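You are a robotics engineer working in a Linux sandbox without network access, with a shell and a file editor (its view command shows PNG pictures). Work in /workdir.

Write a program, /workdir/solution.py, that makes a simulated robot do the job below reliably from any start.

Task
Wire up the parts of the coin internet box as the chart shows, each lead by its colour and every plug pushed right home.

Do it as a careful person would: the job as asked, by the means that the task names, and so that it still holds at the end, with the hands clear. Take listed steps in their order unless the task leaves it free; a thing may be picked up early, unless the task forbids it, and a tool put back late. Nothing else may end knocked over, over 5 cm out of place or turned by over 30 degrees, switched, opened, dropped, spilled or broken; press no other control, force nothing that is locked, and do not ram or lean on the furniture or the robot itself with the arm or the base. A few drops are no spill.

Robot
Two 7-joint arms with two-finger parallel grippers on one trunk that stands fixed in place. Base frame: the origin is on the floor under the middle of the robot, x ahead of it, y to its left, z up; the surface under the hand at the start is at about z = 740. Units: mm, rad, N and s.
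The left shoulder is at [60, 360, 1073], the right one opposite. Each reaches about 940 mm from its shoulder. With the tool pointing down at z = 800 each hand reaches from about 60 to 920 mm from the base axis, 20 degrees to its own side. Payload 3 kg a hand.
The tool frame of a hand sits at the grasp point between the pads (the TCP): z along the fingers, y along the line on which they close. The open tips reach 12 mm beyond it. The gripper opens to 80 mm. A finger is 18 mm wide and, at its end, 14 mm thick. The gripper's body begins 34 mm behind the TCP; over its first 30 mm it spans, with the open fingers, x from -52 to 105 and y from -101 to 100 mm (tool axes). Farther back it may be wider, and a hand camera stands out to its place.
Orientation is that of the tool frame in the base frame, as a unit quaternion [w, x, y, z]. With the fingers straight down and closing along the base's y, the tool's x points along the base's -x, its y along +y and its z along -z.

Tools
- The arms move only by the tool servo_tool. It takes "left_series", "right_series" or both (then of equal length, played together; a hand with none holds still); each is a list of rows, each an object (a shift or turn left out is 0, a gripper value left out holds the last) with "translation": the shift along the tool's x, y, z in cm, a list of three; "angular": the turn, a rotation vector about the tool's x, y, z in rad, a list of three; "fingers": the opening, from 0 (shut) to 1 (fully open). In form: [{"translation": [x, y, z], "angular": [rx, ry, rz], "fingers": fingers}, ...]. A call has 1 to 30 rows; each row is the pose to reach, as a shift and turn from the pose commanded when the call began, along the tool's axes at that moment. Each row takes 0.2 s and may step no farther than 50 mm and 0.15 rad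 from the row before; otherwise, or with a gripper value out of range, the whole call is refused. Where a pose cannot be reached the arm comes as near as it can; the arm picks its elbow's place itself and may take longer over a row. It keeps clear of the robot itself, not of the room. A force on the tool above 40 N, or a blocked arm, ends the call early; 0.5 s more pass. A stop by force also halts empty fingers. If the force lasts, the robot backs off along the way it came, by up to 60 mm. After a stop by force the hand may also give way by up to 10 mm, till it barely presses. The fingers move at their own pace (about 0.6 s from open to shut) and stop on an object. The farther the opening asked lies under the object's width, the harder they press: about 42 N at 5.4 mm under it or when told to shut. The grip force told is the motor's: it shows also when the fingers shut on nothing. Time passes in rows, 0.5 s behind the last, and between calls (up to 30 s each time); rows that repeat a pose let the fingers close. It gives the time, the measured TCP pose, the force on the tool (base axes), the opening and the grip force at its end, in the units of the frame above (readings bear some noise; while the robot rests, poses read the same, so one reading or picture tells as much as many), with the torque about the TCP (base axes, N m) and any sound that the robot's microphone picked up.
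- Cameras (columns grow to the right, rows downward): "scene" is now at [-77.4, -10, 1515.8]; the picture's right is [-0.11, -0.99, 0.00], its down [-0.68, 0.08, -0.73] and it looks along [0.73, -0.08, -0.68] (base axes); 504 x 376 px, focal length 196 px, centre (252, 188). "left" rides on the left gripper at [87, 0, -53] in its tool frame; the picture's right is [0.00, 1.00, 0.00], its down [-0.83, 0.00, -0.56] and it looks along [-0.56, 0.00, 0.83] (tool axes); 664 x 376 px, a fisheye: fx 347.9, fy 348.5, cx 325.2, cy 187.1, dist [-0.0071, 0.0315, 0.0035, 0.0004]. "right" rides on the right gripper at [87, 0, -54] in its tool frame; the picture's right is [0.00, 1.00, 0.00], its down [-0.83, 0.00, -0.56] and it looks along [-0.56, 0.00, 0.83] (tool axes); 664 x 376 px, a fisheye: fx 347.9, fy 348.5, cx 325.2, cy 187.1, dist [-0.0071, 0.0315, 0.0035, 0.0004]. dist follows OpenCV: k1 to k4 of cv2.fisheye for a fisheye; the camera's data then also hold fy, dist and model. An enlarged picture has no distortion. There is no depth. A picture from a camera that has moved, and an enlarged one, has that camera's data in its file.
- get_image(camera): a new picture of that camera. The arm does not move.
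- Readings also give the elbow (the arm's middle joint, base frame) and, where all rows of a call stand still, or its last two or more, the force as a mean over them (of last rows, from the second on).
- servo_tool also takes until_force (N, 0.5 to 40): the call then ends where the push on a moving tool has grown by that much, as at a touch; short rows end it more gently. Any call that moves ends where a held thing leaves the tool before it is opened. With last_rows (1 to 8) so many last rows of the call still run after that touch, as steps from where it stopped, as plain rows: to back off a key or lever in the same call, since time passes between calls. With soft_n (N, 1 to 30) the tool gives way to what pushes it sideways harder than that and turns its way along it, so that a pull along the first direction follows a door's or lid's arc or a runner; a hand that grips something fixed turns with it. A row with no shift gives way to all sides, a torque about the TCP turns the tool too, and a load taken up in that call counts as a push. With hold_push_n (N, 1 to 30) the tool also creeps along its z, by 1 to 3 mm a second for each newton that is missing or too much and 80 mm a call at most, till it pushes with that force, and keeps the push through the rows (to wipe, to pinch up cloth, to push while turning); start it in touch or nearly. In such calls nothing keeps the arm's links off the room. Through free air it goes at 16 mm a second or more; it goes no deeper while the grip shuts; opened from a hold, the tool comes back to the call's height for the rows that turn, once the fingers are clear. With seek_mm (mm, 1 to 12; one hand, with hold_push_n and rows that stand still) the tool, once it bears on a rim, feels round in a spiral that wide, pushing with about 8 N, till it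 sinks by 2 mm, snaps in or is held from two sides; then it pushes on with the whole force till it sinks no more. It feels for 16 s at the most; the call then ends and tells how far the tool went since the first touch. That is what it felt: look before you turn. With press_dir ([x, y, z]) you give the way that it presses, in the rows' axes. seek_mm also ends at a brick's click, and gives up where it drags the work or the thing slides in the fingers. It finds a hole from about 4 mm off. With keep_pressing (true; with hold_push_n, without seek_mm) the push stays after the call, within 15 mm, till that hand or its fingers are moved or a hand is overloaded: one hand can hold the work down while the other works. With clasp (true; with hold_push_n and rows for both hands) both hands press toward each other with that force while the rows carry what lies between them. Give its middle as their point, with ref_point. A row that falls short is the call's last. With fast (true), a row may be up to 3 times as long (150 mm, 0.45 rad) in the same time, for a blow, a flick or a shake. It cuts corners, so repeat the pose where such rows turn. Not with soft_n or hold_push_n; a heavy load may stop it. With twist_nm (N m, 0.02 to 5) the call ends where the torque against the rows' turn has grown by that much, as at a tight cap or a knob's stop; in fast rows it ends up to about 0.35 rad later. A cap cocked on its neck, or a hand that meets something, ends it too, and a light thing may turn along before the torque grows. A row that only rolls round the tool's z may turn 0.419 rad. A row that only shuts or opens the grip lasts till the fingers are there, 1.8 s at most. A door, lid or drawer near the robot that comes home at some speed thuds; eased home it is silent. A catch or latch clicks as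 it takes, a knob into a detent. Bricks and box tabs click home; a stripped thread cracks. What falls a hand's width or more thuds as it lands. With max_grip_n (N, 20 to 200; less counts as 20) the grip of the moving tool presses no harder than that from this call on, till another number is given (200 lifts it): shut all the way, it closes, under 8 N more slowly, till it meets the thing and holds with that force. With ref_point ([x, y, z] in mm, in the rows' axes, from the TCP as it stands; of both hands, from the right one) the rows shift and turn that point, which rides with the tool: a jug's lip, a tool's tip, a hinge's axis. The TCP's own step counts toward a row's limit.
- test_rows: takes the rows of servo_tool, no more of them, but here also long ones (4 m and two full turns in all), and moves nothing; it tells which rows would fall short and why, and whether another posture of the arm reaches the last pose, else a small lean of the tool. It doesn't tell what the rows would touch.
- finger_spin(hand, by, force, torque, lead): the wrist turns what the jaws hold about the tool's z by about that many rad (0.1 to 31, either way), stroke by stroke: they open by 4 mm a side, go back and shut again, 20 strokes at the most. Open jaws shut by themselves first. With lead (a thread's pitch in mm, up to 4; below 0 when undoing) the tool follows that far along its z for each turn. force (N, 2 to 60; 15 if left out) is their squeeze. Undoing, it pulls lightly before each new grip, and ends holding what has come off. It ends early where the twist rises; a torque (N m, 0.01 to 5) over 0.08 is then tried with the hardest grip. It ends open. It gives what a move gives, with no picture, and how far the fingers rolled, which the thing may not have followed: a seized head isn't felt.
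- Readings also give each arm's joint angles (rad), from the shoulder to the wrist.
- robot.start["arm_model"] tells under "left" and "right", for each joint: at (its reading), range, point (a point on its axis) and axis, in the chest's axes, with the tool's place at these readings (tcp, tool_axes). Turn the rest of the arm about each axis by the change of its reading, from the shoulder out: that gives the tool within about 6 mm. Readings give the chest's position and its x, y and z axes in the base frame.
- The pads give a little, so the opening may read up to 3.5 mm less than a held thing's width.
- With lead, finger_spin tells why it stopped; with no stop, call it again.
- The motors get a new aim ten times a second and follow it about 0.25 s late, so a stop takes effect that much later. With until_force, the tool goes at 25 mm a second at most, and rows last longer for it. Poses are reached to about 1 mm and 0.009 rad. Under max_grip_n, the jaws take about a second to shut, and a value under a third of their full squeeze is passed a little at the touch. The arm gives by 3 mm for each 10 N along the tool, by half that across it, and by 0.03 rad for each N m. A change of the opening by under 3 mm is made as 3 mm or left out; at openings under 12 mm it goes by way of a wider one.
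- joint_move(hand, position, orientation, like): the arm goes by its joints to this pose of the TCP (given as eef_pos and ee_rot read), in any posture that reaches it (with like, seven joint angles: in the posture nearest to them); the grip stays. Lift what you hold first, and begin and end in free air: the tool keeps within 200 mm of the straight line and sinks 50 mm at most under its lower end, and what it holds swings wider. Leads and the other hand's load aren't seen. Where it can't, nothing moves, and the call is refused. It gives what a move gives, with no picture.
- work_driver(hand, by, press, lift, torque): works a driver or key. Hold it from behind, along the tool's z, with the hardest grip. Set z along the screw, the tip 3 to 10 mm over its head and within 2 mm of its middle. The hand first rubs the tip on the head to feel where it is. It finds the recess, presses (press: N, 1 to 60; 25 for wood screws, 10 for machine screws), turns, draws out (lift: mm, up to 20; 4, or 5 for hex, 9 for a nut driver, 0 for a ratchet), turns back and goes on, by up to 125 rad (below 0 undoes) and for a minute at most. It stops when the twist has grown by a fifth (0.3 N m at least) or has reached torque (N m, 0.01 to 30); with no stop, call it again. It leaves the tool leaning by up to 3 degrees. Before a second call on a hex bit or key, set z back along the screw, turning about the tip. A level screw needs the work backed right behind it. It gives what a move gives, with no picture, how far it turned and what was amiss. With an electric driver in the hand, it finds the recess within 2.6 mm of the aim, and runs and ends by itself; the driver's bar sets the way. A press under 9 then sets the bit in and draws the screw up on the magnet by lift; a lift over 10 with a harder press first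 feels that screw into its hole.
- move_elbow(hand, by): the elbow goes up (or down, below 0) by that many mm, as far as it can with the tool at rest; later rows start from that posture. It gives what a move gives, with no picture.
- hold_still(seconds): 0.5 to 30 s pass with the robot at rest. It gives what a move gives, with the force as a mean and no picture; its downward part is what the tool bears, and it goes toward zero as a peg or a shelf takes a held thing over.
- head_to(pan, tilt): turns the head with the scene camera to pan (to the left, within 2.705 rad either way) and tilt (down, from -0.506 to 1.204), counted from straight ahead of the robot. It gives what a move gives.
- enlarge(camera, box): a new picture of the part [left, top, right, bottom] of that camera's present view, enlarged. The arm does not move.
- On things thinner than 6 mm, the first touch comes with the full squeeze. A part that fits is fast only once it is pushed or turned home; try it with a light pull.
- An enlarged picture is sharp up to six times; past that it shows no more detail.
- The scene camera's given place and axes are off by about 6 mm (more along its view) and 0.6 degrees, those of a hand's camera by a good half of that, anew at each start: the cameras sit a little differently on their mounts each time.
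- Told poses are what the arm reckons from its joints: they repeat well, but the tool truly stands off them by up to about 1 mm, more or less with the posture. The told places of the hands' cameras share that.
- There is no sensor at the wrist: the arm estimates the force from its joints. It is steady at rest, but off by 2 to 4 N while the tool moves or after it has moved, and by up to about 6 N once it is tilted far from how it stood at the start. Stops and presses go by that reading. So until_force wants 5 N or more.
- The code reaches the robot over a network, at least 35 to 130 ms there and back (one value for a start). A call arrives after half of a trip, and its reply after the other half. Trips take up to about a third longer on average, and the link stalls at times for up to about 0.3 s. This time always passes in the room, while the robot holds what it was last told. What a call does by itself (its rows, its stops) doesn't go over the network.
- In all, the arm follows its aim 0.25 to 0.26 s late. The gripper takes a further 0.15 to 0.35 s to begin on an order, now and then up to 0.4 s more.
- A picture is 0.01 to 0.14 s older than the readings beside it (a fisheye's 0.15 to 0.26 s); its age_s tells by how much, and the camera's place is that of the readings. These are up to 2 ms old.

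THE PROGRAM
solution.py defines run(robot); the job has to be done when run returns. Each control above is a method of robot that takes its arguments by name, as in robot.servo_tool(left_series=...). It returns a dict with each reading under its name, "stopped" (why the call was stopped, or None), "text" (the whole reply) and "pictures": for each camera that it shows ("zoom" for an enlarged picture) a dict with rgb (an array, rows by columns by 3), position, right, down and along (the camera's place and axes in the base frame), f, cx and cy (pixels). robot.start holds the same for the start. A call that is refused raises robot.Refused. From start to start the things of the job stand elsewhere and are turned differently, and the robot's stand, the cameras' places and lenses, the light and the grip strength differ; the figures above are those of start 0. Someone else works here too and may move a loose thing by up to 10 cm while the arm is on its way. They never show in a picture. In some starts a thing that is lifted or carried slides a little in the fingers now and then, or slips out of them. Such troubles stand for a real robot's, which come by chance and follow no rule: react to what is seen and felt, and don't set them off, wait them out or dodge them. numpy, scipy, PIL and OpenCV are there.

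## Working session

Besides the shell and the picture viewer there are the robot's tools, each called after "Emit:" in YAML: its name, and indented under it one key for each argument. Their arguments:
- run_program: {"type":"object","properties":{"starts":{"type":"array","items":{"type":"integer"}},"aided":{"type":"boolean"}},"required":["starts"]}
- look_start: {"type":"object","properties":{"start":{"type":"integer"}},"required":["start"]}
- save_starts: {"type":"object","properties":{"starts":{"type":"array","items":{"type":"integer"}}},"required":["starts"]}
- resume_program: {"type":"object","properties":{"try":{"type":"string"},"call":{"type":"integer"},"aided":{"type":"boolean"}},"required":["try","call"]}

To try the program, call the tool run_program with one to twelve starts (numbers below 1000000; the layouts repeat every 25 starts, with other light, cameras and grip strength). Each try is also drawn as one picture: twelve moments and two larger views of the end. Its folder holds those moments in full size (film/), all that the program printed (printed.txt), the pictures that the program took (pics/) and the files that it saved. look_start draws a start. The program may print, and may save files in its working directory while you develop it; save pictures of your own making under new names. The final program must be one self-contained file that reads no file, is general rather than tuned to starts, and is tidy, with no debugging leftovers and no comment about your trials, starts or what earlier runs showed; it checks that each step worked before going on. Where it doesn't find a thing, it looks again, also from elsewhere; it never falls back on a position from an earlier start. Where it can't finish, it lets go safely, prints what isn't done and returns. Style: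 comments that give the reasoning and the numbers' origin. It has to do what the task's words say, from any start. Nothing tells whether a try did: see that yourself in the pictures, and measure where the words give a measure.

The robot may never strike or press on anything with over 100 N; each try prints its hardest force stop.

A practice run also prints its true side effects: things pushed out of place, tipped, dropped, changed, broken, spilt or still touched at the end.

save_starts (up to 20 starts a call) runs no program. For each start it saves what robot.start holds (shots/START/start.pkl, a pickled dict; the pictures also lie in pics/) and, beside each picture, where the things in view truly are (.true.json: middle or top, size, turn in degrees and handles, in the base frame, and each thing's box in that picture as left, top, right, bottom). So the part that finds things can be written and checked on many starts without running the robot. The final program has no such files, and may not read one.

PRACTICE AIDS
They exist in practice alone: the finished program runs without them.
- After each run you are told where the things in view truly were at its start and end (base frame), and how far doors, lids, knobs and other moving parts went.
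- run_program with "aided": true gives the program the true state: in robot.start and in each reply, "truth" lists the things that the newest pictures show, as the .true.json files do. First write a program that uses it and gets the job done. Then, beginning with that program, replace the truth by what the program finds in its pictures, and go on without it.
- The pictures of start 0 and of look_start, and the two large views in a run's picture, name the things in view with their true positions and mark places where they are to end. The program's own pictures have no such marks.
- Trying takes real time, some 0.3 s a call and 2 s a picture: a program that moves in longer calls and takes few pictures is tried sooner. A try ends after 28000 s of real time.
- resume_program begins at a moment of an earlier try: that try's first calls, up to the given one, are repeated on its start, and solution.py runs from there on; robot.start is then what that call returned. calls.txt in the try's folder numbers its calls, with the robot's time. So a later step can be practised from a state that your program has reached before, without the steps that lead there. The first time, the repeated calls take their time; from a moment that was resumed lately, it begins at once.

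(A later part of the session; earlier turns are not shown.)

```bash
cd /workdir; cat src/4_table.py; sed -n 265,280p src/6_plan.py; cat src/9_dev.py
```

```text
# -------------------------------------------------------- looking at the table

MAP_CORNER = np.array([-700.0, -290.0])  # y and x of the first cell of the 1 mm cable maps
MAP_SHAPE = (300, 1200)
# Four overlapping pictures cover all that the leads can reach beside the board.
SURVEY = {"left": (310, 37), "right": (-237, -510)}
BY_CABLE = ("tug", "haul")  # the steps that take a cable rather than a plug
STRIDE = 6.0  # between the points of a traced cable


def survey_pose(hand, back=0.0):
    """The camera 480 over the table and looking almost straight down, or set back from there."""
    return camera_at((-190 - back, np.mean(SURVEY[hand]), 480 - back), -20 + back / 8)


def table_sheet(view, middle, size):
    """Drawn on the level of a lying plug's axis."""
    return Sheet(view, np.array([middle[0], middle[1], 6.0]), (0, 1, 0), (1, 0, 0), size, 0.5)


def overlook(arms):
    return [table_sheet(arms.look(hand, (-125, y, 6), 185), (-135, y), (364, 300))
            for hand in HANDS for y in SURVEY[hand]]


def find_table_edge(sheet):
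    """The x at which the wood gives way to the grey floor."""
    x = sheet.points[:, 0, 0]
    red, _, blue = np.log(np.median(sheet.rgb, 1) + 8).T
    warmth = red - blue
    floor = (warmth < np.median(warmth[(x > -130) & (x < -30)]) - 0.2) & (x < -130)
    floor = np.convolve(floor, np.ones(30), "full")[:len(x)] == 30  # 15 mm of it, more than any cable
    return x[floor].max() if floor.any() else x[0]


def cells(points):
    """Indices into a cable map."""
    index = np.round(np.asarray(points)[..., 1::-1] - MAP_CORNER).astype(int)
    return np.clip(index[..., 1], 0, MAP_SHAPE[0] - 1), np.clip(index[..., 0], 0, MAP_SHAPE[1] - 1)


def distances_to(mask):
    return cv2.distanceTransform((~mask).astype(np.uint8), cv2.DIST_L2, 3)


class Table:
    """What the hands see from their survey poses.

    plugs lie loose, half_in stand in a socket without being right home, and the
    open sockets are empty.  cables holds a map for each tint.
    """

    def __init__(self, arms, edge=None):
        self.arms = arms
        sheets = overlook(arms)
        self.edge = np.median([find_table_edge(sheet) for sheet in sheets]) if edge is None else edge
        layers = [Colours(sheet, self.edge) for sheet in sheets]
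        self.eyes = [sheet.eye for sheet in sheets]
        self.half_in = self.check_sockets(layers)
        self.open = [socket for socket in SOCKETS if socket not in arms.seated and socket not in self.half_in]
        found = [plug for colours in layers for plug in self.candidates(colours)]
        self.plugs = sort_out(found, self.open)
        if len(self.plugs) < len(self.open):  # look again, from another side
            arms.move({hand: [survey_pose(hand, back=110)] for hand in HANDS}, rest=True)
            for sheet in overlook(arms):
                found += self.candidates(Colours(sheet, self.edge))
            self.plugs = sort_out(found, self.open)
        self.lying_on = functools.cache(self.lying_on)
        self.cables = {name: np.zeros(MAP_SHAPE, bool) for name in layers[0].share}
        self.map_cables(layers)

    def check_sockets(self, layers):
        """Strikes off plugs that have been pulled loose; returns those that are still half in."""
        arms, half_in, all_latched = self.arms, {}, len(self.arms.seated) == len(SOCKETS)
        for socket in filter(arms.tried.__contains__, SOCKETS):
            gap = find_in_socket(min(layers, key=lambda c: abs(c.sheet.points[..., 1].mean() - socket.y)), socket)
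            # From this far a gap is good to 1.5 mm, and a latch holds up to 2 mm out.  If
            # a plug still seems to stand out after it has latched thrice, the latch is right.
            if gap is None or (gap > 3 and arms.latches[socket] < 3):
                arms.seated.discard(socket)
            # At the very end, a latched plug that its cable has drawn out a little counts too.
            if gap is not None and (socket not in arms.seated or (all_latched and gap > 1.5)):
                half_in[socket] = seated(socket, max(gap, 0))
        return half_in

    def without_plugged(self, colours):
        for plug in [*map(seated, self.arms.seated), *self.half_in.values()]:
            colours.hide(plug)
        return colours

    def candidates(self, colours):
        """The likely plugs in one sheet, but for those that their cables wouldn't reach.

        What shows beyond the table's edge is a plug that hangs, or only a patch of the room.
        """
        plugs = [plug for plug in find_plugs(self.without_plugged(colours), self.open) if plug.place[0] > self.edge + 8]
        return [plug for plug in plugs if self.anchor(plug.colour) is None
                or np.linalg.norm(plug.place - self.anchor(plug.colour)) < CABLE_LENGTH[plug.colour] + 45]

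    def map_cables(self, layers):
        for colours in layers:
            for plug in self.plugs:
                colours.hide(plug)
            for name, share in colours.share.items():
                # A cable is 8 pixels wide; the fringes of other colours are thinner.
                cable = cv2.morphologyEx((share > 0.5).astype(np.uint8), cv2.MORPH_OPEN, np.ones((4, 4))) > 0
                self.cables[name][cells(colours.sheet.points[cable])] = True
        self.gaps = {name: distances_to(cable) for name, cable in self.cables.items()}
        self.room = np.min(list(self.gaps.values()), 0)  # from every cell to the nearest cable

    def look_closer(self, hand, spot, plug):
        """Maps the cables round spot anew, and measures the plug again if it lies there."""
        sheet = table_sheet(self.arms.look(hand, spot, 75), spot, (140, 140))
        colours = self.without_plugged(Colours(sheet, self.edge))
        if plug.match and np.linalg.norm((plug.place - spot)[:2]) < 40:
            again = fit_plug(colours, plug.colour, plug.kind, plug.place, [plug.heading])
            if again.match < 0.7 * plug.match or np.linalg.norm(again.place - plug.place) > 18:
                raise Setback(f"the {plug.colour} plug is no longer where it was")
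            plug.place, plug.heading, plug.covered = again.place, again.heading, again.covered
        for cable in self.cables.values():
            cable[cells(sheet.points[sheet.seen])] = False
        self.map_cables([colours])

    def anchor(self, colour):
        """Where that lead's cable leaves its fixed end, or None while both ends are loose."""
        if colour == "grey":
            return GREY_OUTLET
        ends = [socket for socket in SOCKETS if socket.colour == colour and socket not in self.open]
        return np.array([HOME_X - HALF_BODY - RELIEF, ends[0].y, SOCKET_Z]) if ends else None

    def trace(self, colour, start, heading):
        """Points along a cable, from start till it ends, leaves the table or is lost."""
        own = np.exp(-self.gaps[tint(colour)] / 2)
        worth = np.maximum(own, 0.45 * (self.room < 1))  # it may run on under another cable
        path, bends = [np.array(start[:2], float)], np.arange(-45, 46, 5)
        while len(path) * STRIDE < CABLE_LENGTH[colour] and path[-1][0] > self.edge + 3:
            ways = np.array([turn(heading + bend)[:2, 0] for bend in bends])
            ahead = path[-1] + ways[:, None] * np.arange(2, 18, 2)[:, None]
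            scores = worth[cells(ahead)].mean(1) - (bends / 100) ** 2
            if scores.max() < 0.25 and len(path) > 2:  # the start may be hidden by its own plug
                break
            heading += bends[scores.argmax()]
            path.append(path[-1] + STRIDE * ways[scores.argmax()])
        while len(path) > 1 and own[cells(path[-1])] < 0.3:
            path.pop()

    def cable_of(self, plug):
        return self.trace(plug.colour, plug.place - turn(plug.heading)[:, 0] * (HALF_BODY + RELIEF), plug.heading + 180)

    def nearest_on_cable(self, colour, place):
        """The middle of that lead's cable near place, or None if it is more than 12 away."""
        points = MAP_CORNER[::-1] + np.argwhere(self.cables[tint(colour)])
        distances = np.linalg.norm(points - place, axis=1)
        if not (distances < 12).any():
            return None
        return points[np.linalg.norm(points - points[distances.argmin()], axis=1) < 1.5 * CABLE].mean(0)

    def lying_on(self, plug):
        """The colours of the cables that run over that plug's cable."""
        path = self.cable_of(plug)
        along = cells(np.linspace(path[:-1], path[1:], 5))
        hidden = self.gaps[tint(plug.colour)][along] > 1.5
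        return {colour for colour in CABLE_LENGTH if (self.cables[tint(colour)][along] & hidden).any()}

    def winds(self, plug, *corners):
        """The cost of carrying a plug over a cable that its own runs under, on a way through those corners.

        That winds the two together, and the twist leaves the lead's other plug lying askew.
        """
        way = cells(np.concatenate([np.linspace(*np.broadcast_arrays(a, b), 90) for a, b in zip(corners, corners[1:])]))
        return 7.0 * sum((self.gaps[name][way] < 2).any(0) for name in set(map(tint, self.lying_on(plug))))

    def cable_to_missing(self, colour):
        """The cable that leads to an end that can't be seen, traced from the lead's other end."""
        others, anchor = [plug for plug in self.plugs if plug.colour == colour], self.anchor(colour)
        if others:
            return self.cable_of(others[0])
        if anchor is None:
            return np.empty((0, 2))
        eye = min(self.eyes, key=lambda eye: abs(eye[1] - anchor[1]))
        start = anchor - (8, 0, 0)
        return self.trace(colour, eye + (start - eye) * (eye[2] - 6) / (eye[2] - start[2]), 180)

    def clutter(self, pose, opening):
        """How much of the hand's underside would come down on cables.

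        A cable on the table is 4 high, and 8 where it crosses another.
        """
        points = hand_points(pose, opening)
        points = points[points[:, 2] < 9]
        over = points[self.room[cells(points)] < 2.5, 2]
        return min(0.03 * (9 - over).sum(), 2.0) + 3.0 * (over < 4.2).any()

    def closed(self):
        """The colours of the leads that are in at both ends."""
        return set(CABLE_LENGTH) - {socket.colour for socket in self.open}

    def overhang(self, pose, opening):
        """The cost of coming down on, or in between, cables that hang in the air from their sockets."""
        points = hand_points(pose, opening)
        low = points[(points[:, 2] < SOCKET_Z) & (points[:, 0] > -90), 1]
        lands = any((np.abs(low - socket.y) < 4).any() for socket in SOCKETS if socket not in self.open)
        return 9.0 * lands + 6.0 * any(in_loop(colour, pose) for colour in self.closed())

    def hurdles(self, start, goals):
        """The cost of hanging cables that a hand would meet, low over the table, on its way to each goal."""
        lines = [loop_of(colour) for colour in self.closed() - {"yellow"}]
        lines += [np.array([(0, socket.y), (-105, socket.y)]) for socket in SOCKETS if socket not in self.open]
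        return 6.0 * (sum(crosses(start, goals, line) for line in lines) > 0)

    def caught(self, step):
        """The cost of other cables that lie between the jaws.

        The pads pass over one that lies flat, but would pinch and kink one that is raised:
        one that hangs from a socket near by, or runs over the plug or the start of its cable.
        """
        plug = step.plug
        neck = cells(plug.place - np.outer(np.arange(20, 51, 2), turn(plug.heading)[:, 0]))
        low = step.pose[:3] + tool_axes(step.pose) @ (PAD_EDGE * (np.sign(step.pose[4]), 1, 1))
        grid = np.stack(np.meshgrid(np.arange(-11, 12, 2), np.linspace(-0.5, 0.5, 21) * (step.opening + 4), 0), -1)
        area = cells(grid.reshape(-1, 3) @ turn(step.pose[3]).T + step.pose[:3])
        # The maps leave out what lies on a plug.  A cable across it covers 0.14, and the fringe of one beside it 0.05.
        cost = 12.0 * (plug.covered > 0.1 and step.action not in BY_CABLE)
        for name, gaps in self.gaps.items():
            foreign = name != tint(plug.colour)
            if gaps[area].min() < 1 and (foreign or step.action in ("plug in", "bend")):
                hangs = any(tint(socket.colour) == name and np.hypot(low[0], low[1] - socket.y) < 185
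                            for socket in SOCKETS if socket not in self.open)
                on_neck = foreign and step.action not in BY_CABLE and gaps[neck].min() < 5.5
                cost += 12.0 if hangs or plug.covered > 0.04 else 8.0 if on_neck else 4.0 if low[2] < 4.2 else 0.5
        return cost

        """Ways to take a plug end to end: the hand then lies along the boxes."""
        for hand, side, askew, (flip, pitch, short, cost) in itertools.product(
                hands, sides, (0, 7, -7, 14, -14), kinds):
            lean = plug.heading + side
            edge = (*(plug.place - short * turn(lean)[:, 0])[:2], height)
            pose = pose_with(PAD_EDGE * (np.sign(pitch), 1, 1), edge, wrist_yaw(hand, lean + askew + flip), pitch)
            cost += (askew / 10) ** 2 + self.arms.strain(hand, pose) + (wrapped(pose[3]) / 130) ** 2
            if np.isfinite(cost) and self.arms.clearance(pose, PINCH_OPENING) >= MARGIN:
                yield Step(cost, action, plug, hand, pose, PINCH_OPENING, None)

    def with_resting_place(self, step):
        """A pinch with the best pose to put its plug down at, or None.

        That is a good spot from which a side grip works.  The plug is turned somewhat
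        toward the boxes, because its cable turns it back when it is let go.
        """


# ---- dev wrapper (not in the final file)
import pickle as _pk, time as _t, traceback as _tb
_LOG = open('log.txt', 'w'); _echo = print; _PICS = []; _T0 = _t.time()
def print(*a): _echo(f'[{_N[0]}]', *a, file=_LOG, flush=True)
_N = [0]; _TRUTH = [None]; _ARMS = [None]
class _Proxy:
    def __init__(s, r): s._r = r; s.start = r.start; s.Refused = r.Refused
    def __getattr__(s, name):
        f = getattr(s._r, name)
        def g(**k):
            r = f(**k); _N[0] += 1
            if 'truth' in r and name == 'enlarge': _TRUTH[0] = r['truth']
            if 'short' in r['text'] and name != 'test_rows': print('   text:', r['text'][:300].replace('\n', ' '))
            if name == 'test_rows':
                if 'short' in r['text']: print('   test:', r['text'][:230])
            elif name != 'enlarge':
                h = [x[:-7] for x in k if x.endswith('_series')] or [k.get('hand', 'left')]
                o = {a: b for a, b in k.items() if not a.endswith('_series') and a != 'press_dir'}
                n = len(k.get(h[0] + '_series', []))
                a = _ARMS[0]; p = (np.array(r[h[0] + '_eef_pos']) - a.origin) @ turn(a.yaw)
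                print('   .', name[:5], h[0][0] * len(h), n, o or '', p.round(1).tolist(), 'F', r[h[0] + '_contact_force'], 'o', r[h[0] + '_opening'], r.get('heard') or '', (r['stopped'] or '').replace('the force on the tool', 'F').replace('changed by as much as was asked', 'asked').split(';')[0][11:80], 't', r['clock'], 'J', np.round(r[h[0] + '_joint angles'][4:], 1).tolist())
            return r
        return g
_ai = Arms.__init__
def _init(s, r): _ai(s, r); _ARMS[0] = s
Arms.__init__ = _init
_look = Arms.look
def _look2(s, hand, target, span):
    v = _look(s, hand, target, span)
    p = {k: v.picture[k] for k in ('f', 'cx', 'cy')}
    _PICS.append(dict(n=_N[0], hand=hand, target=np.array(target, float), span=span, pic=p, jpg=None, eye=v.eye, axes=v.axes, tool=s.tool(hand), opening=s.opening(hand), origin=s.origin.copy(), yaw=s.yaw, seated=[k.name for k in s.seated], truth=_TRUTH[0], mount=s.mount[hand].copy()))
    return v
Arms.look = _look2
_ti = Table.__init__
def _ti2(s, *a, **k):
    _ti(s, *a, **k)
    print('TABLE', ' '.join(f"{p.colour[0]}{'U' if p.kind == USB else ''}({p.place[0]:.0f},{p.place[1]:.0f}|{p.heading:.0f}|{p.match:.1f})" for p in sorted(s.plugs, key=lambda p: (p.colour, p.place[1]))), 'MISSING' * (len(s.plugs) < len(s.open)), '|', ' '.join(_G)); _G.clear()
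Table.__init__ = _ti2
_cal = calibrate
def calibrate(arms):
    _cal(arms); print('CAL', arms.origin.round(1), round(arms.yaw, 2), arms.mount['left'].round(1), arms.mount['right'].round(1))
_run = run
_rev = Planner.revise
def _show(tag, s):
    print(tag, s.action, s.plug.colour, s.hand, s.plug.place[:2].round().tolist(), round(s.plug.heading), 'pose', s.pose.round().tolist(), 'o', round(s.opening), 'c', round(s.cost, 1), s.goal.name if isinstance(s.goal, Socket) else s.goal.round().tolist())
def _rev2(p, s):
    try: s = _rev(p, s)
    except Setback: _show('PLANNED', s); raise
    _show('STEP', s); return s
Planner.revise = _rev2
_aim = aim_at
def aim_at(arms, hand, plug, socket, hold, again):
    hs = _aim(arms, hand, plug, socket, hold, again); h = hs[0]; n = pose_with(hold, seated(socket).place, 0.0, arms.pose(hand)[4])
    print('hole', (h - n)[1:3].round(1), 'home', h[0].round(1), 'hold', hold.round(1), 'droop', round(h[4] - n[4], 1)); return hs
_fis = find_in_socket; _G = []
def find_in_socket(c, s):
    g = _fis(c, s); _G.append(f'{s.colour[0]}{s.y}:{g}'); return g
def run(robot):
    try: _run(_Proxy(robot))
    except BaseException:
        print(_tb.format_exc()); _echo('CRASH', _tb.format_exc()[-200:])
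    finally:
        print('real', round(_t.time() - _T0)); _pk.dump(_PICS, open('log.pkl', 'wb'))
```

```bash
cd /workdir; ls runs | tail -5; cat dev/steps.sh dev/resume.py dev/p_few.py dev/t_bend2.py; bash dev/steps.sh 037_start237 | cut -c1-220 | head -40
```

```text
033_start237
034_start237
035_start237
036_start237
037_start237
#!/bin/bash
# steps.sh RUN_startS [from] [to]: compact steps
grep -E 'STEP|Setback|PLANNED' /workdir/runs/$1/log.txt | sed 's/\.0\b//g; s/the force on the tool changed.*/asked/; s/; the commanded.*//; s/STEP //; s/, /,/g' | awk -v a=${2:-0} -v b=${3:-9999} '{n=substr($1,2)+0; if(n>=a&&n<=b) print}'
# resume.py RUN N [probe.py]: dev build that skips calibration, with the state of that run's look N
import sys,pickle,subprocess,numpy as np
run,n=sys.argv[1],int(sys.argv[2]);L=pickle.load(open(f'runs/{run}/log.pkl','rb'));l=[l for l in L if l['n']<=n][-1]
m={h:[k for k in L if k['hand']==h][-1]['mount'].tolist() for h in('left','right')}
subprocess.run(['./build.sh','dev'])
open('solution.py','a').write(f'''
def calibrate(arms):
    arms.robot.start=dict(arms.robot.start,pictures={{h:arms.robot._r.get_image(camera=h)['pictures'][h] for h in HANDS}})
    arms.origin,arms.yaw,arms.fixtures=np.array({l['origin'].tolist()}),{float(l['yaw'])},FIXTURES
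    arms.mount={{h:np.array(v) for h,v in {m}.items()}}
    arms.seated={{k for k in SOCKETS if k.name in {l['seated']}}};arms.tried=set(arms.seated);arms.latches=Counter(arms.seated)
'''+(open(sys.argv[3]).read() if len(sys.argv)>3 else ''))
MOST_STEPS = 7
from replay import *
for r,n,c in (('023s237',306,'blue'),('023s237',366,'blue'),('023s237',460,'blue'),('033s237',62,'blue'),('033s237',126,'blue'),('034s237',40,'blue'),('034s237',118,'blue'),('018s146',443,'blue'),('017s122',397,'blue'),('017s122',415,'blue'),('016s117',313,'yellow'),('016s108',479,'white')):
    T,P=load(r,n);p=[p for p in T.plugs if p.colour==c][0];print(r,n,plugs(T),T.anchor(c) is not None and T.anchor(c)[1], T.anchor(c) is not None and show(P.bend(p)))
[8] plug in blue right [-134,-43] 171 pose [-130,-45,17,147,25] o 43 c 2 TIMER ANT
[14] Setback: the grip on the blue plug reads 12.1 mm
[25] plug in yellow right [-195,83] 78 pose [-196,79,17,78,25] o 31 c 0 TIMER NET
[51] roll blue right [-136,-52] -178 pose [-136,-49,25,-74,33] o 64 c 5.9 [-129,-16,19,-19,-37]
[69] PLANNED plug in blue right [-162,-4] 154 pose [-159,-5,17,156,25] o 31 c 0 TIMER ANT
[69] Setback: from near by,the blue lead can't be gripped as planned
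[77] plug in blue right [-163,-4] 154 pose [-160,-6,17,130,25] o 43 c 13 TIMER ANT
[83] Setback: the grip on the blue plug reads 12.1 mm
[94] tug blue right [-171,-8] 150 pose [-133,-25,13,-15,0] o 24 c 0.6 [-104,12,16,35,0]
[112] fetch blue right [-149,4] 150 pose [-149,3,23,60,25] o 64 c 0.3 [-128,24,23,5,25]
```

```bash
cd /workdir; cat dev/replay.py; grep TABLE runs/037_start237/log.txt | cut -c1-150; python3 dev/t_bend2.py 2>&1 | cut -c1-250
```

```text
from lib import *
class Fake(S.Arms):
    def __init__(s,L,n):
        Q=[l for l in L if l['span']==185 and l['n']<=n];k=max(i for i,l in enumerate(Q) if l['eye'][2]>430);s.Q=Q[k-3:]
        l=s.Q[0];s.origin,s.yaw,s.fixtures=l['origin'],l['yaw'],S.FIXTURES
        s.seated={k for k in S.SOCKETS if k.name in l['seated']};s.tried=set(s.seated);s.latches=S.Counter({k:1 for k in s.seated});s.k=0;s.near=[l for l in L if l['span']==75 and l['n']>s.Q[-1]['n']][:1]
    def move(s,*a,**k): pass
    def look(s,hand,target,span):
        if span==75: return view(s.near[0])
        l=s.Q[s.k%len(s.Q)];s.k+=1;return view(l)
def history(run,n):
    H=[]
    for t in open(f'runs/{run}/log.txt'):
        m=re.match(r'\[(\d+)\] (?:STEP|PLANNED) (plug in|\w+) (\w+) (\w+) (\[.*?\]) (\S+) pose (\[.*?\]) o (\d+)',t)
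        if m and int(m[1])<n: H.append(S.Step(0,m[2],S.Plug(m[3],None,[*eval(m[5]),6],float(m[6])),m[4],np.array(eval(m[7])),float(m[8]),None))
    return H
_L={}
def load(run,n):
    run=run.replace('s','_start') if 'start' not in run else run
    L=_L.setdefault(run,None) or looks(run);_L[run]=L;a=Fake(L,n);T=S.Table(a,-220.);return T,S.Planner(T,history(run,a.Q[0]['n']))
def show(k): return 'NONE' if not k else f"{k.action} {k.plug.colour} {k.hand} {k.plug.place[:2].round().astype(int).tolist()} c{k.cost:.1f} {k.pose.round().astype(int).tolist()} o{k.opening:.0f} {k.goal.name if isinstance(k.goal,S.Socket) else k.goal.round().astype(int).tolist()}"
def plugs(T): return ' '.join(f"{p.colour[0]}{'U'*(p.kind==S.USB)}({p.place[0]:.0f},{p.place[1]:.0f}|{p.heading:.0f}|{p.match:.1f}{'|c%.2f'%p.covered if p.covered>.02 else ''})" for p in sorted(T.plugs,key=lambda p:(p.colour,p.place[1])))
if __name__=='__main__':
    for a in sys.argv[1:]:
        if a=='-v': continue
        r,n=a.split(':');T,P=load(r,int(n));t0=time.time();st=P.choose()
        print(a,show(st),f'{time.time()-t0:.0f}s out {float(P.outlook.after()):.1f}')
        if '-v' in sys.argv:
            print('   ',plugs(T))
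            for p in T.plugs:
                s=P.socket_for(p);print('     ',p.colour,s.name,'trouble %.1f'%(P.outlook.starting_with(s)-P.outlook.after()),'gain %.1f'%P.prospects(s).min(),show(P.plug_in(p)))
[5] TABLE b(-134,-42|173|1.1) y(-196,84|78|1.1)  | b180:1.0 g78:-1.0 w-78:0.0 w-182:-0.19999999999999996 r-238:0.0 r-355:-0.19999999999999996 y-415:-1
[22] TABLE b(-142,-48|174|1.0) y(-196,82|79|1.1)  | b180:1.0 g78:-1.0 w-78:0.0 w-182:-0.19999999999999996 r-238:0.0 r-355:-0.19999999999999996 y-415:-
[48] TABLE b(-137,-52|-179|1.1)  | b180:1.05 g78:-2.0 y-26:-1.0 w-78:-0.19999999999999996 w-182:-0.44999999999999996 r-238:0.050000000000000044 r-355:
[66] TABLE b(-162,-3|156|1.1)  | b180:1.0 g78:-1.0 y-26:-0.5 w-78:-0.19999999999999996 w-182:0.0 r-238:0.30000000000000004 r-355:0.050000000000000044 
[74] TABLE b(-162,-4|155|1.1)  | b180:1.3 g78:-1.5 y-26:-1.0 w-78:-0.19999999999999996 w-182:0.050000000000000044 r-238:0.050000000000000044 r-355:-0.
[91] TABLE b(-171,-8|150|1.0)  | b180:1.05 g78:-0.5 y-26:-1.5 w-78:-0.19999999999999996 w-182:-0.19999999999999996 r-238:0.0 r-355:0.05000000000000004
[109] TABLE b(-149,4|152|1.1)  | b180:1.3 g78:-2.0 y-26:0.0 w-78:-0.5 w-182:-0.19999999999999996 r-238:-0.19999999999999996 r-355:-0.19999999999999996
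023s237 306 b(-189,-45|-180|1.0) w(-159,31|79|0.9) y(-196,83|78|1.1) 180.0 bend blue left [-189, -45] c3.4 [-185, -44, 17, -168, 25] o37 [-134, -69, 17, -121, 25]
023s237 366 b(-134,-42|172|1.1|c0.03) y(-196,84|78|1.1|c0.03) 180.0 bend blue right [-134, -42] c8.5 [-130, -43, 17, 148, 25] o43 [-148, -73, 17, 166, 25]
023s237 460 b(-152,-10|64|0.9|c0.07) 180.0 bend blue left [-152, -10] c4.0 [-154, -13, 19, 64, 25] o31 [-135, 428, 19, 101, 25]
033s237 62 b(-98,-21|91|0.9|c0.08) 180.0 NONE
033s237 126 b(-121,-18|84|0.9|c0.09) 180.0 bend blue left [-121, -18] c19.2 [-123, -27, 20, 60, 31] o43 [-134, 423, 20, 101, 31]
034s237 40 b(-122,-20|133|1.1|c0.06) y(-196,82|78|1.1) 180.0 bend blue right [-122, -20] c9.6 [-121, -24, 17, 109, 25] o43 [-148, -73, 17, 166, 25]
034s237 118 b(-159,-11|114|1.0|c0.09) 180.0 bend blue right [-159, -11] c8.1 [-157, -15, 17, 114, 25] o31 [-148, -73, 17, 166, 25]
018s146 443 b(-166,42|-118|1.1) 180.0 bend blue left [-166, 42] c1.1 [-164, 46, 17, -118, 25] o31 [-150, -69, 17, -124, 25]
017s122 397 b(-123,148|-101|1.1) 180.0 bend blue left [-123, 148] c10.0 [-122, 152, 17, -101, 25] o31 [-150, -68, 17, -114, 25]
017s122 415 b(-172,58|-133|1.1) 180.0 bend blue left [-172, 58] c1.0 [-169, 60, 17, -133, 25] o31 [-150, -68, 17, -114, 25]
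016s117 313 y(-200,-388|-84|0.9) y(-104,36|112|0.8|c0.23) False False
016s108 479 wU(-174,-250|-87|1.0) -78.0 bend white right [-174, -250] c11.7 [-174, -246, 19, -75, 25] o39 [-144, -308, 19, -94, 25]
```

```bash
cd /workdir; cat dev/ed.py; sed -n 1,120p src/3_arms.py
```

```text
def edit(p,*pairs):
    s=open(p).read()
    for a,b in pairs:
        assert s.count(a)==1,(p,s.count(a),a[:60])
        s=s.replace(a,b)
    open(p,'w').write(s)
# -------------------------------------------------------------------- motion

TOUCH = 7.0  # N; the force reading wanders by up to 4 N in a move
SNAG = 12.0  # N; and by 6 N as the wrist turns, while a free cable drags with 2 N at most
UNKNOWN_ROOM = (((-900, -1500, -100), (1500, 1500, 200)),)  # before the board is found, stay high


class Arms:
    """Both arms and their cameras, addressed in the board's frame."""

    def __init__(self, robot):
        self.robot, self.reading = robot, robot.start
        self.origin, self.yaw = np.array([0.0, 0.0, TABLE_Z]), 0.0  # the frame, seen from the base
        self.fixtures = UNKNOWN_ROOM
        self.seated, self.tried = set(), set()  # sockets that have latched, and that a plug was pushed at
        self.latches = Counter()  # how often each has latched
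        self.mount = {hand: np.zeros(6) for hand in HANDS}
        # Rows count from the commanded pose, which no reading gives, so it is tracked here.
        self.aim = {hand: self.measured(hand) for hand in HANDS}

    def measured(self, hand):
        """Place and axes of the tool in the base frame."""
        w, x, y, z = self.reading[f"{hand}_ee_rot"]
        return np.array(self.reading[f"{hand}_eef_pos"], float), Rotation.from_quat([x, y, z, w]).as_matrix()

    def from_base(self, place, axes):
        return (place - self.origin) @ turn(self.yaw), turn(self.yaw).T @ axes

    def to_base(self, pose):
        return self.origin + turn(self.yaw) @ pose[:3], turn(self.yaw) @ tool_axes(pose)

    def tool(self, hand):
        return self.from_base(*self.measured(hand))

    def pose(self, hand):
        """The commanded pose, with its yaw counted the way that the wrist has turned."""
        place, axes = self.from_base(*self.aim[hand])
        yaw = wrist_yaw(hand, np.degrees(np.arctan2(-axes[0, 1], axes[1, 1])))
        return np.r_[place, yaw, np.degrees(np.arctan2(axes[:, 2] @ turn(yaw)[:, 0], -axes[2, 2]))]

    def opening(self, hand):
        return float(self.reading[f"{hand}_opening"])

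    def shoulder(self, hand):
        return self.from_base(SHOULDER * (1, SIDE[hand], 1), np.eye(3))[0]

    def clearance(self, pose, opening, plugs=(), but=None):
        """The hand's least gap to the fixtures, those plugs, and the seated plugs but one."""
        points = hand_points(pose, opening)
        low, high = points.min(0) - 60, points.max(0) + 60
        gaps = [gap_to_box(points, a, b) for a, b in self.fixtures if (high > a).all() and (low < b).all()]
        points = points[points[:, 2] < 100]
        if len(points):
            plugs = [*plugs, *(seated(socket) for socket in self.seated if socket != but)]
            gaps += [plug.gap_to(points) for plug in plugs if (high > plug.place).all() and (low < plug.place).all()]
        return min(gaps, default=60)

    def strain(self, hand, pose):
        """0 for an easy pose, about 1 at the end of the arm's range, infinite beyond it."""
        # From the arm model: the wrist's centre is 207 behind the tool and 88 off its
        # axis, and at most 719 from the shoulder; joint 7 ends 119 and -209 degrees round.
        # Toward the second end the elbow swings out, the more so if the arm is stretched or the hand leans back.
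        fingers = tool_axes(pose)[:, 2]
        arm = pose[:3] - 207 * fingers - self.shoulder(hand)
        stretch = np.hypot(arm @ fingers, np.linalg.norm(np.cross(arm, fingers)) - 88)
        twist = SIDE[hand] * (pose[3] - np.degrees(np.arctan2(arm[1], arm[0])))
        swing = 0.4 * max(stretch - 600, 0) + 0.9 * max(-pose[4], 0)
        strains = np.maximum([(stretch - 670) / 46, (twist - 92) / 23, (swing - 162 - twist) / 20], 0)
        return strains.sum() if strains.max() < 1 and SIDE[hand] * pose[3] < 118 else np.inf

    def rows(self, hand, poses, opening=None):
        place, axes = self.aim[hand]
        rows = []
        for target, target_axes in map(self.to_base, poses):
            rows.append({"translation": ((target - place) @ axes / 10).tolist(),
                         "angular": Rotation.from_matrix(axes.T @ target_axes).as_rotvec().tolist()})
            if opening is not None:
                rows[-1]["fingers"] = float(np.clip(opening / FULL_OPENING, 0, 1))
        return rows

    def can_follow(self, hand, poses):
        """Asks the robot whether the arm, as it stands, gets through those poses."""
        stops = [self.pose(hand)]
        for pose in poses:  # turns are split so that they go the intended way round
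            stops += list(np.linspace(stops[-1], pose, 2 + int(abs(pose[3] - stops[-1][3]) / 60)))[1:]
        try:
            reply = self.robot.test_rows(**{f"{hand}_series": self.rows(hand, stops[1:])})
        except self.robot.Refused:
            return False
        return "fall short" not in reply["text"]

    def servo(self, series, opening=None, **options):
        """One call of the servo, a row for each pose.  Returns why it stopped, or None."""
        rows = {f"{hand}_series": self.rows(hand, poses, opening) for hand, poses in series.items()}
        self.reading = self.robot.servo_tool(**rows, **options)
        stopped = self.reading["stopped"]
        for hand, poses in series.items():
            self.aim[hand] = self.measured(hand) if stopped or "seek_mm" in options else self.to_base(poses[-1])
        return stopped

    def paced(self, hand, waypoints, opening, but):
        """Rows through the waypoints: quick in the open and slow near things.

        A row is 0.2 s.  It is no longer than the gap to the nearest thing, down to
        5 mm, a speed at which even a head-on hit stays far under 100 N.
        """
        pose, poses = self.pose(hand), []
        gap = self.clearance(pose, opening, but=but)
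        least = min(gap - 0.5, 0)  # a hand that starts in touch may still back out
        for target in waypoints:
            while np.abs(target - pose).max() > 1e-6:
                shift, swing = np.linalg.norm((target - pose)[:3]), np.radians(np.linalg.norm((target - pose)[3:]))
                allowed = np.clip(1.2 * gap, 5, 70)
                parts = max(1, shift / 45, swing / 0.14, (shift + 120 * swing) / allowed)
                pose = pose + (target - pose) / (parts if parts > 1.01 else 1)
                gap = self.clearance(pose, opening, but=but)
                if gap < least:
                    raise Setback(f"the {hand} hand's way is not clear")
                poses.append(pose)
        return poses or [pose]
```

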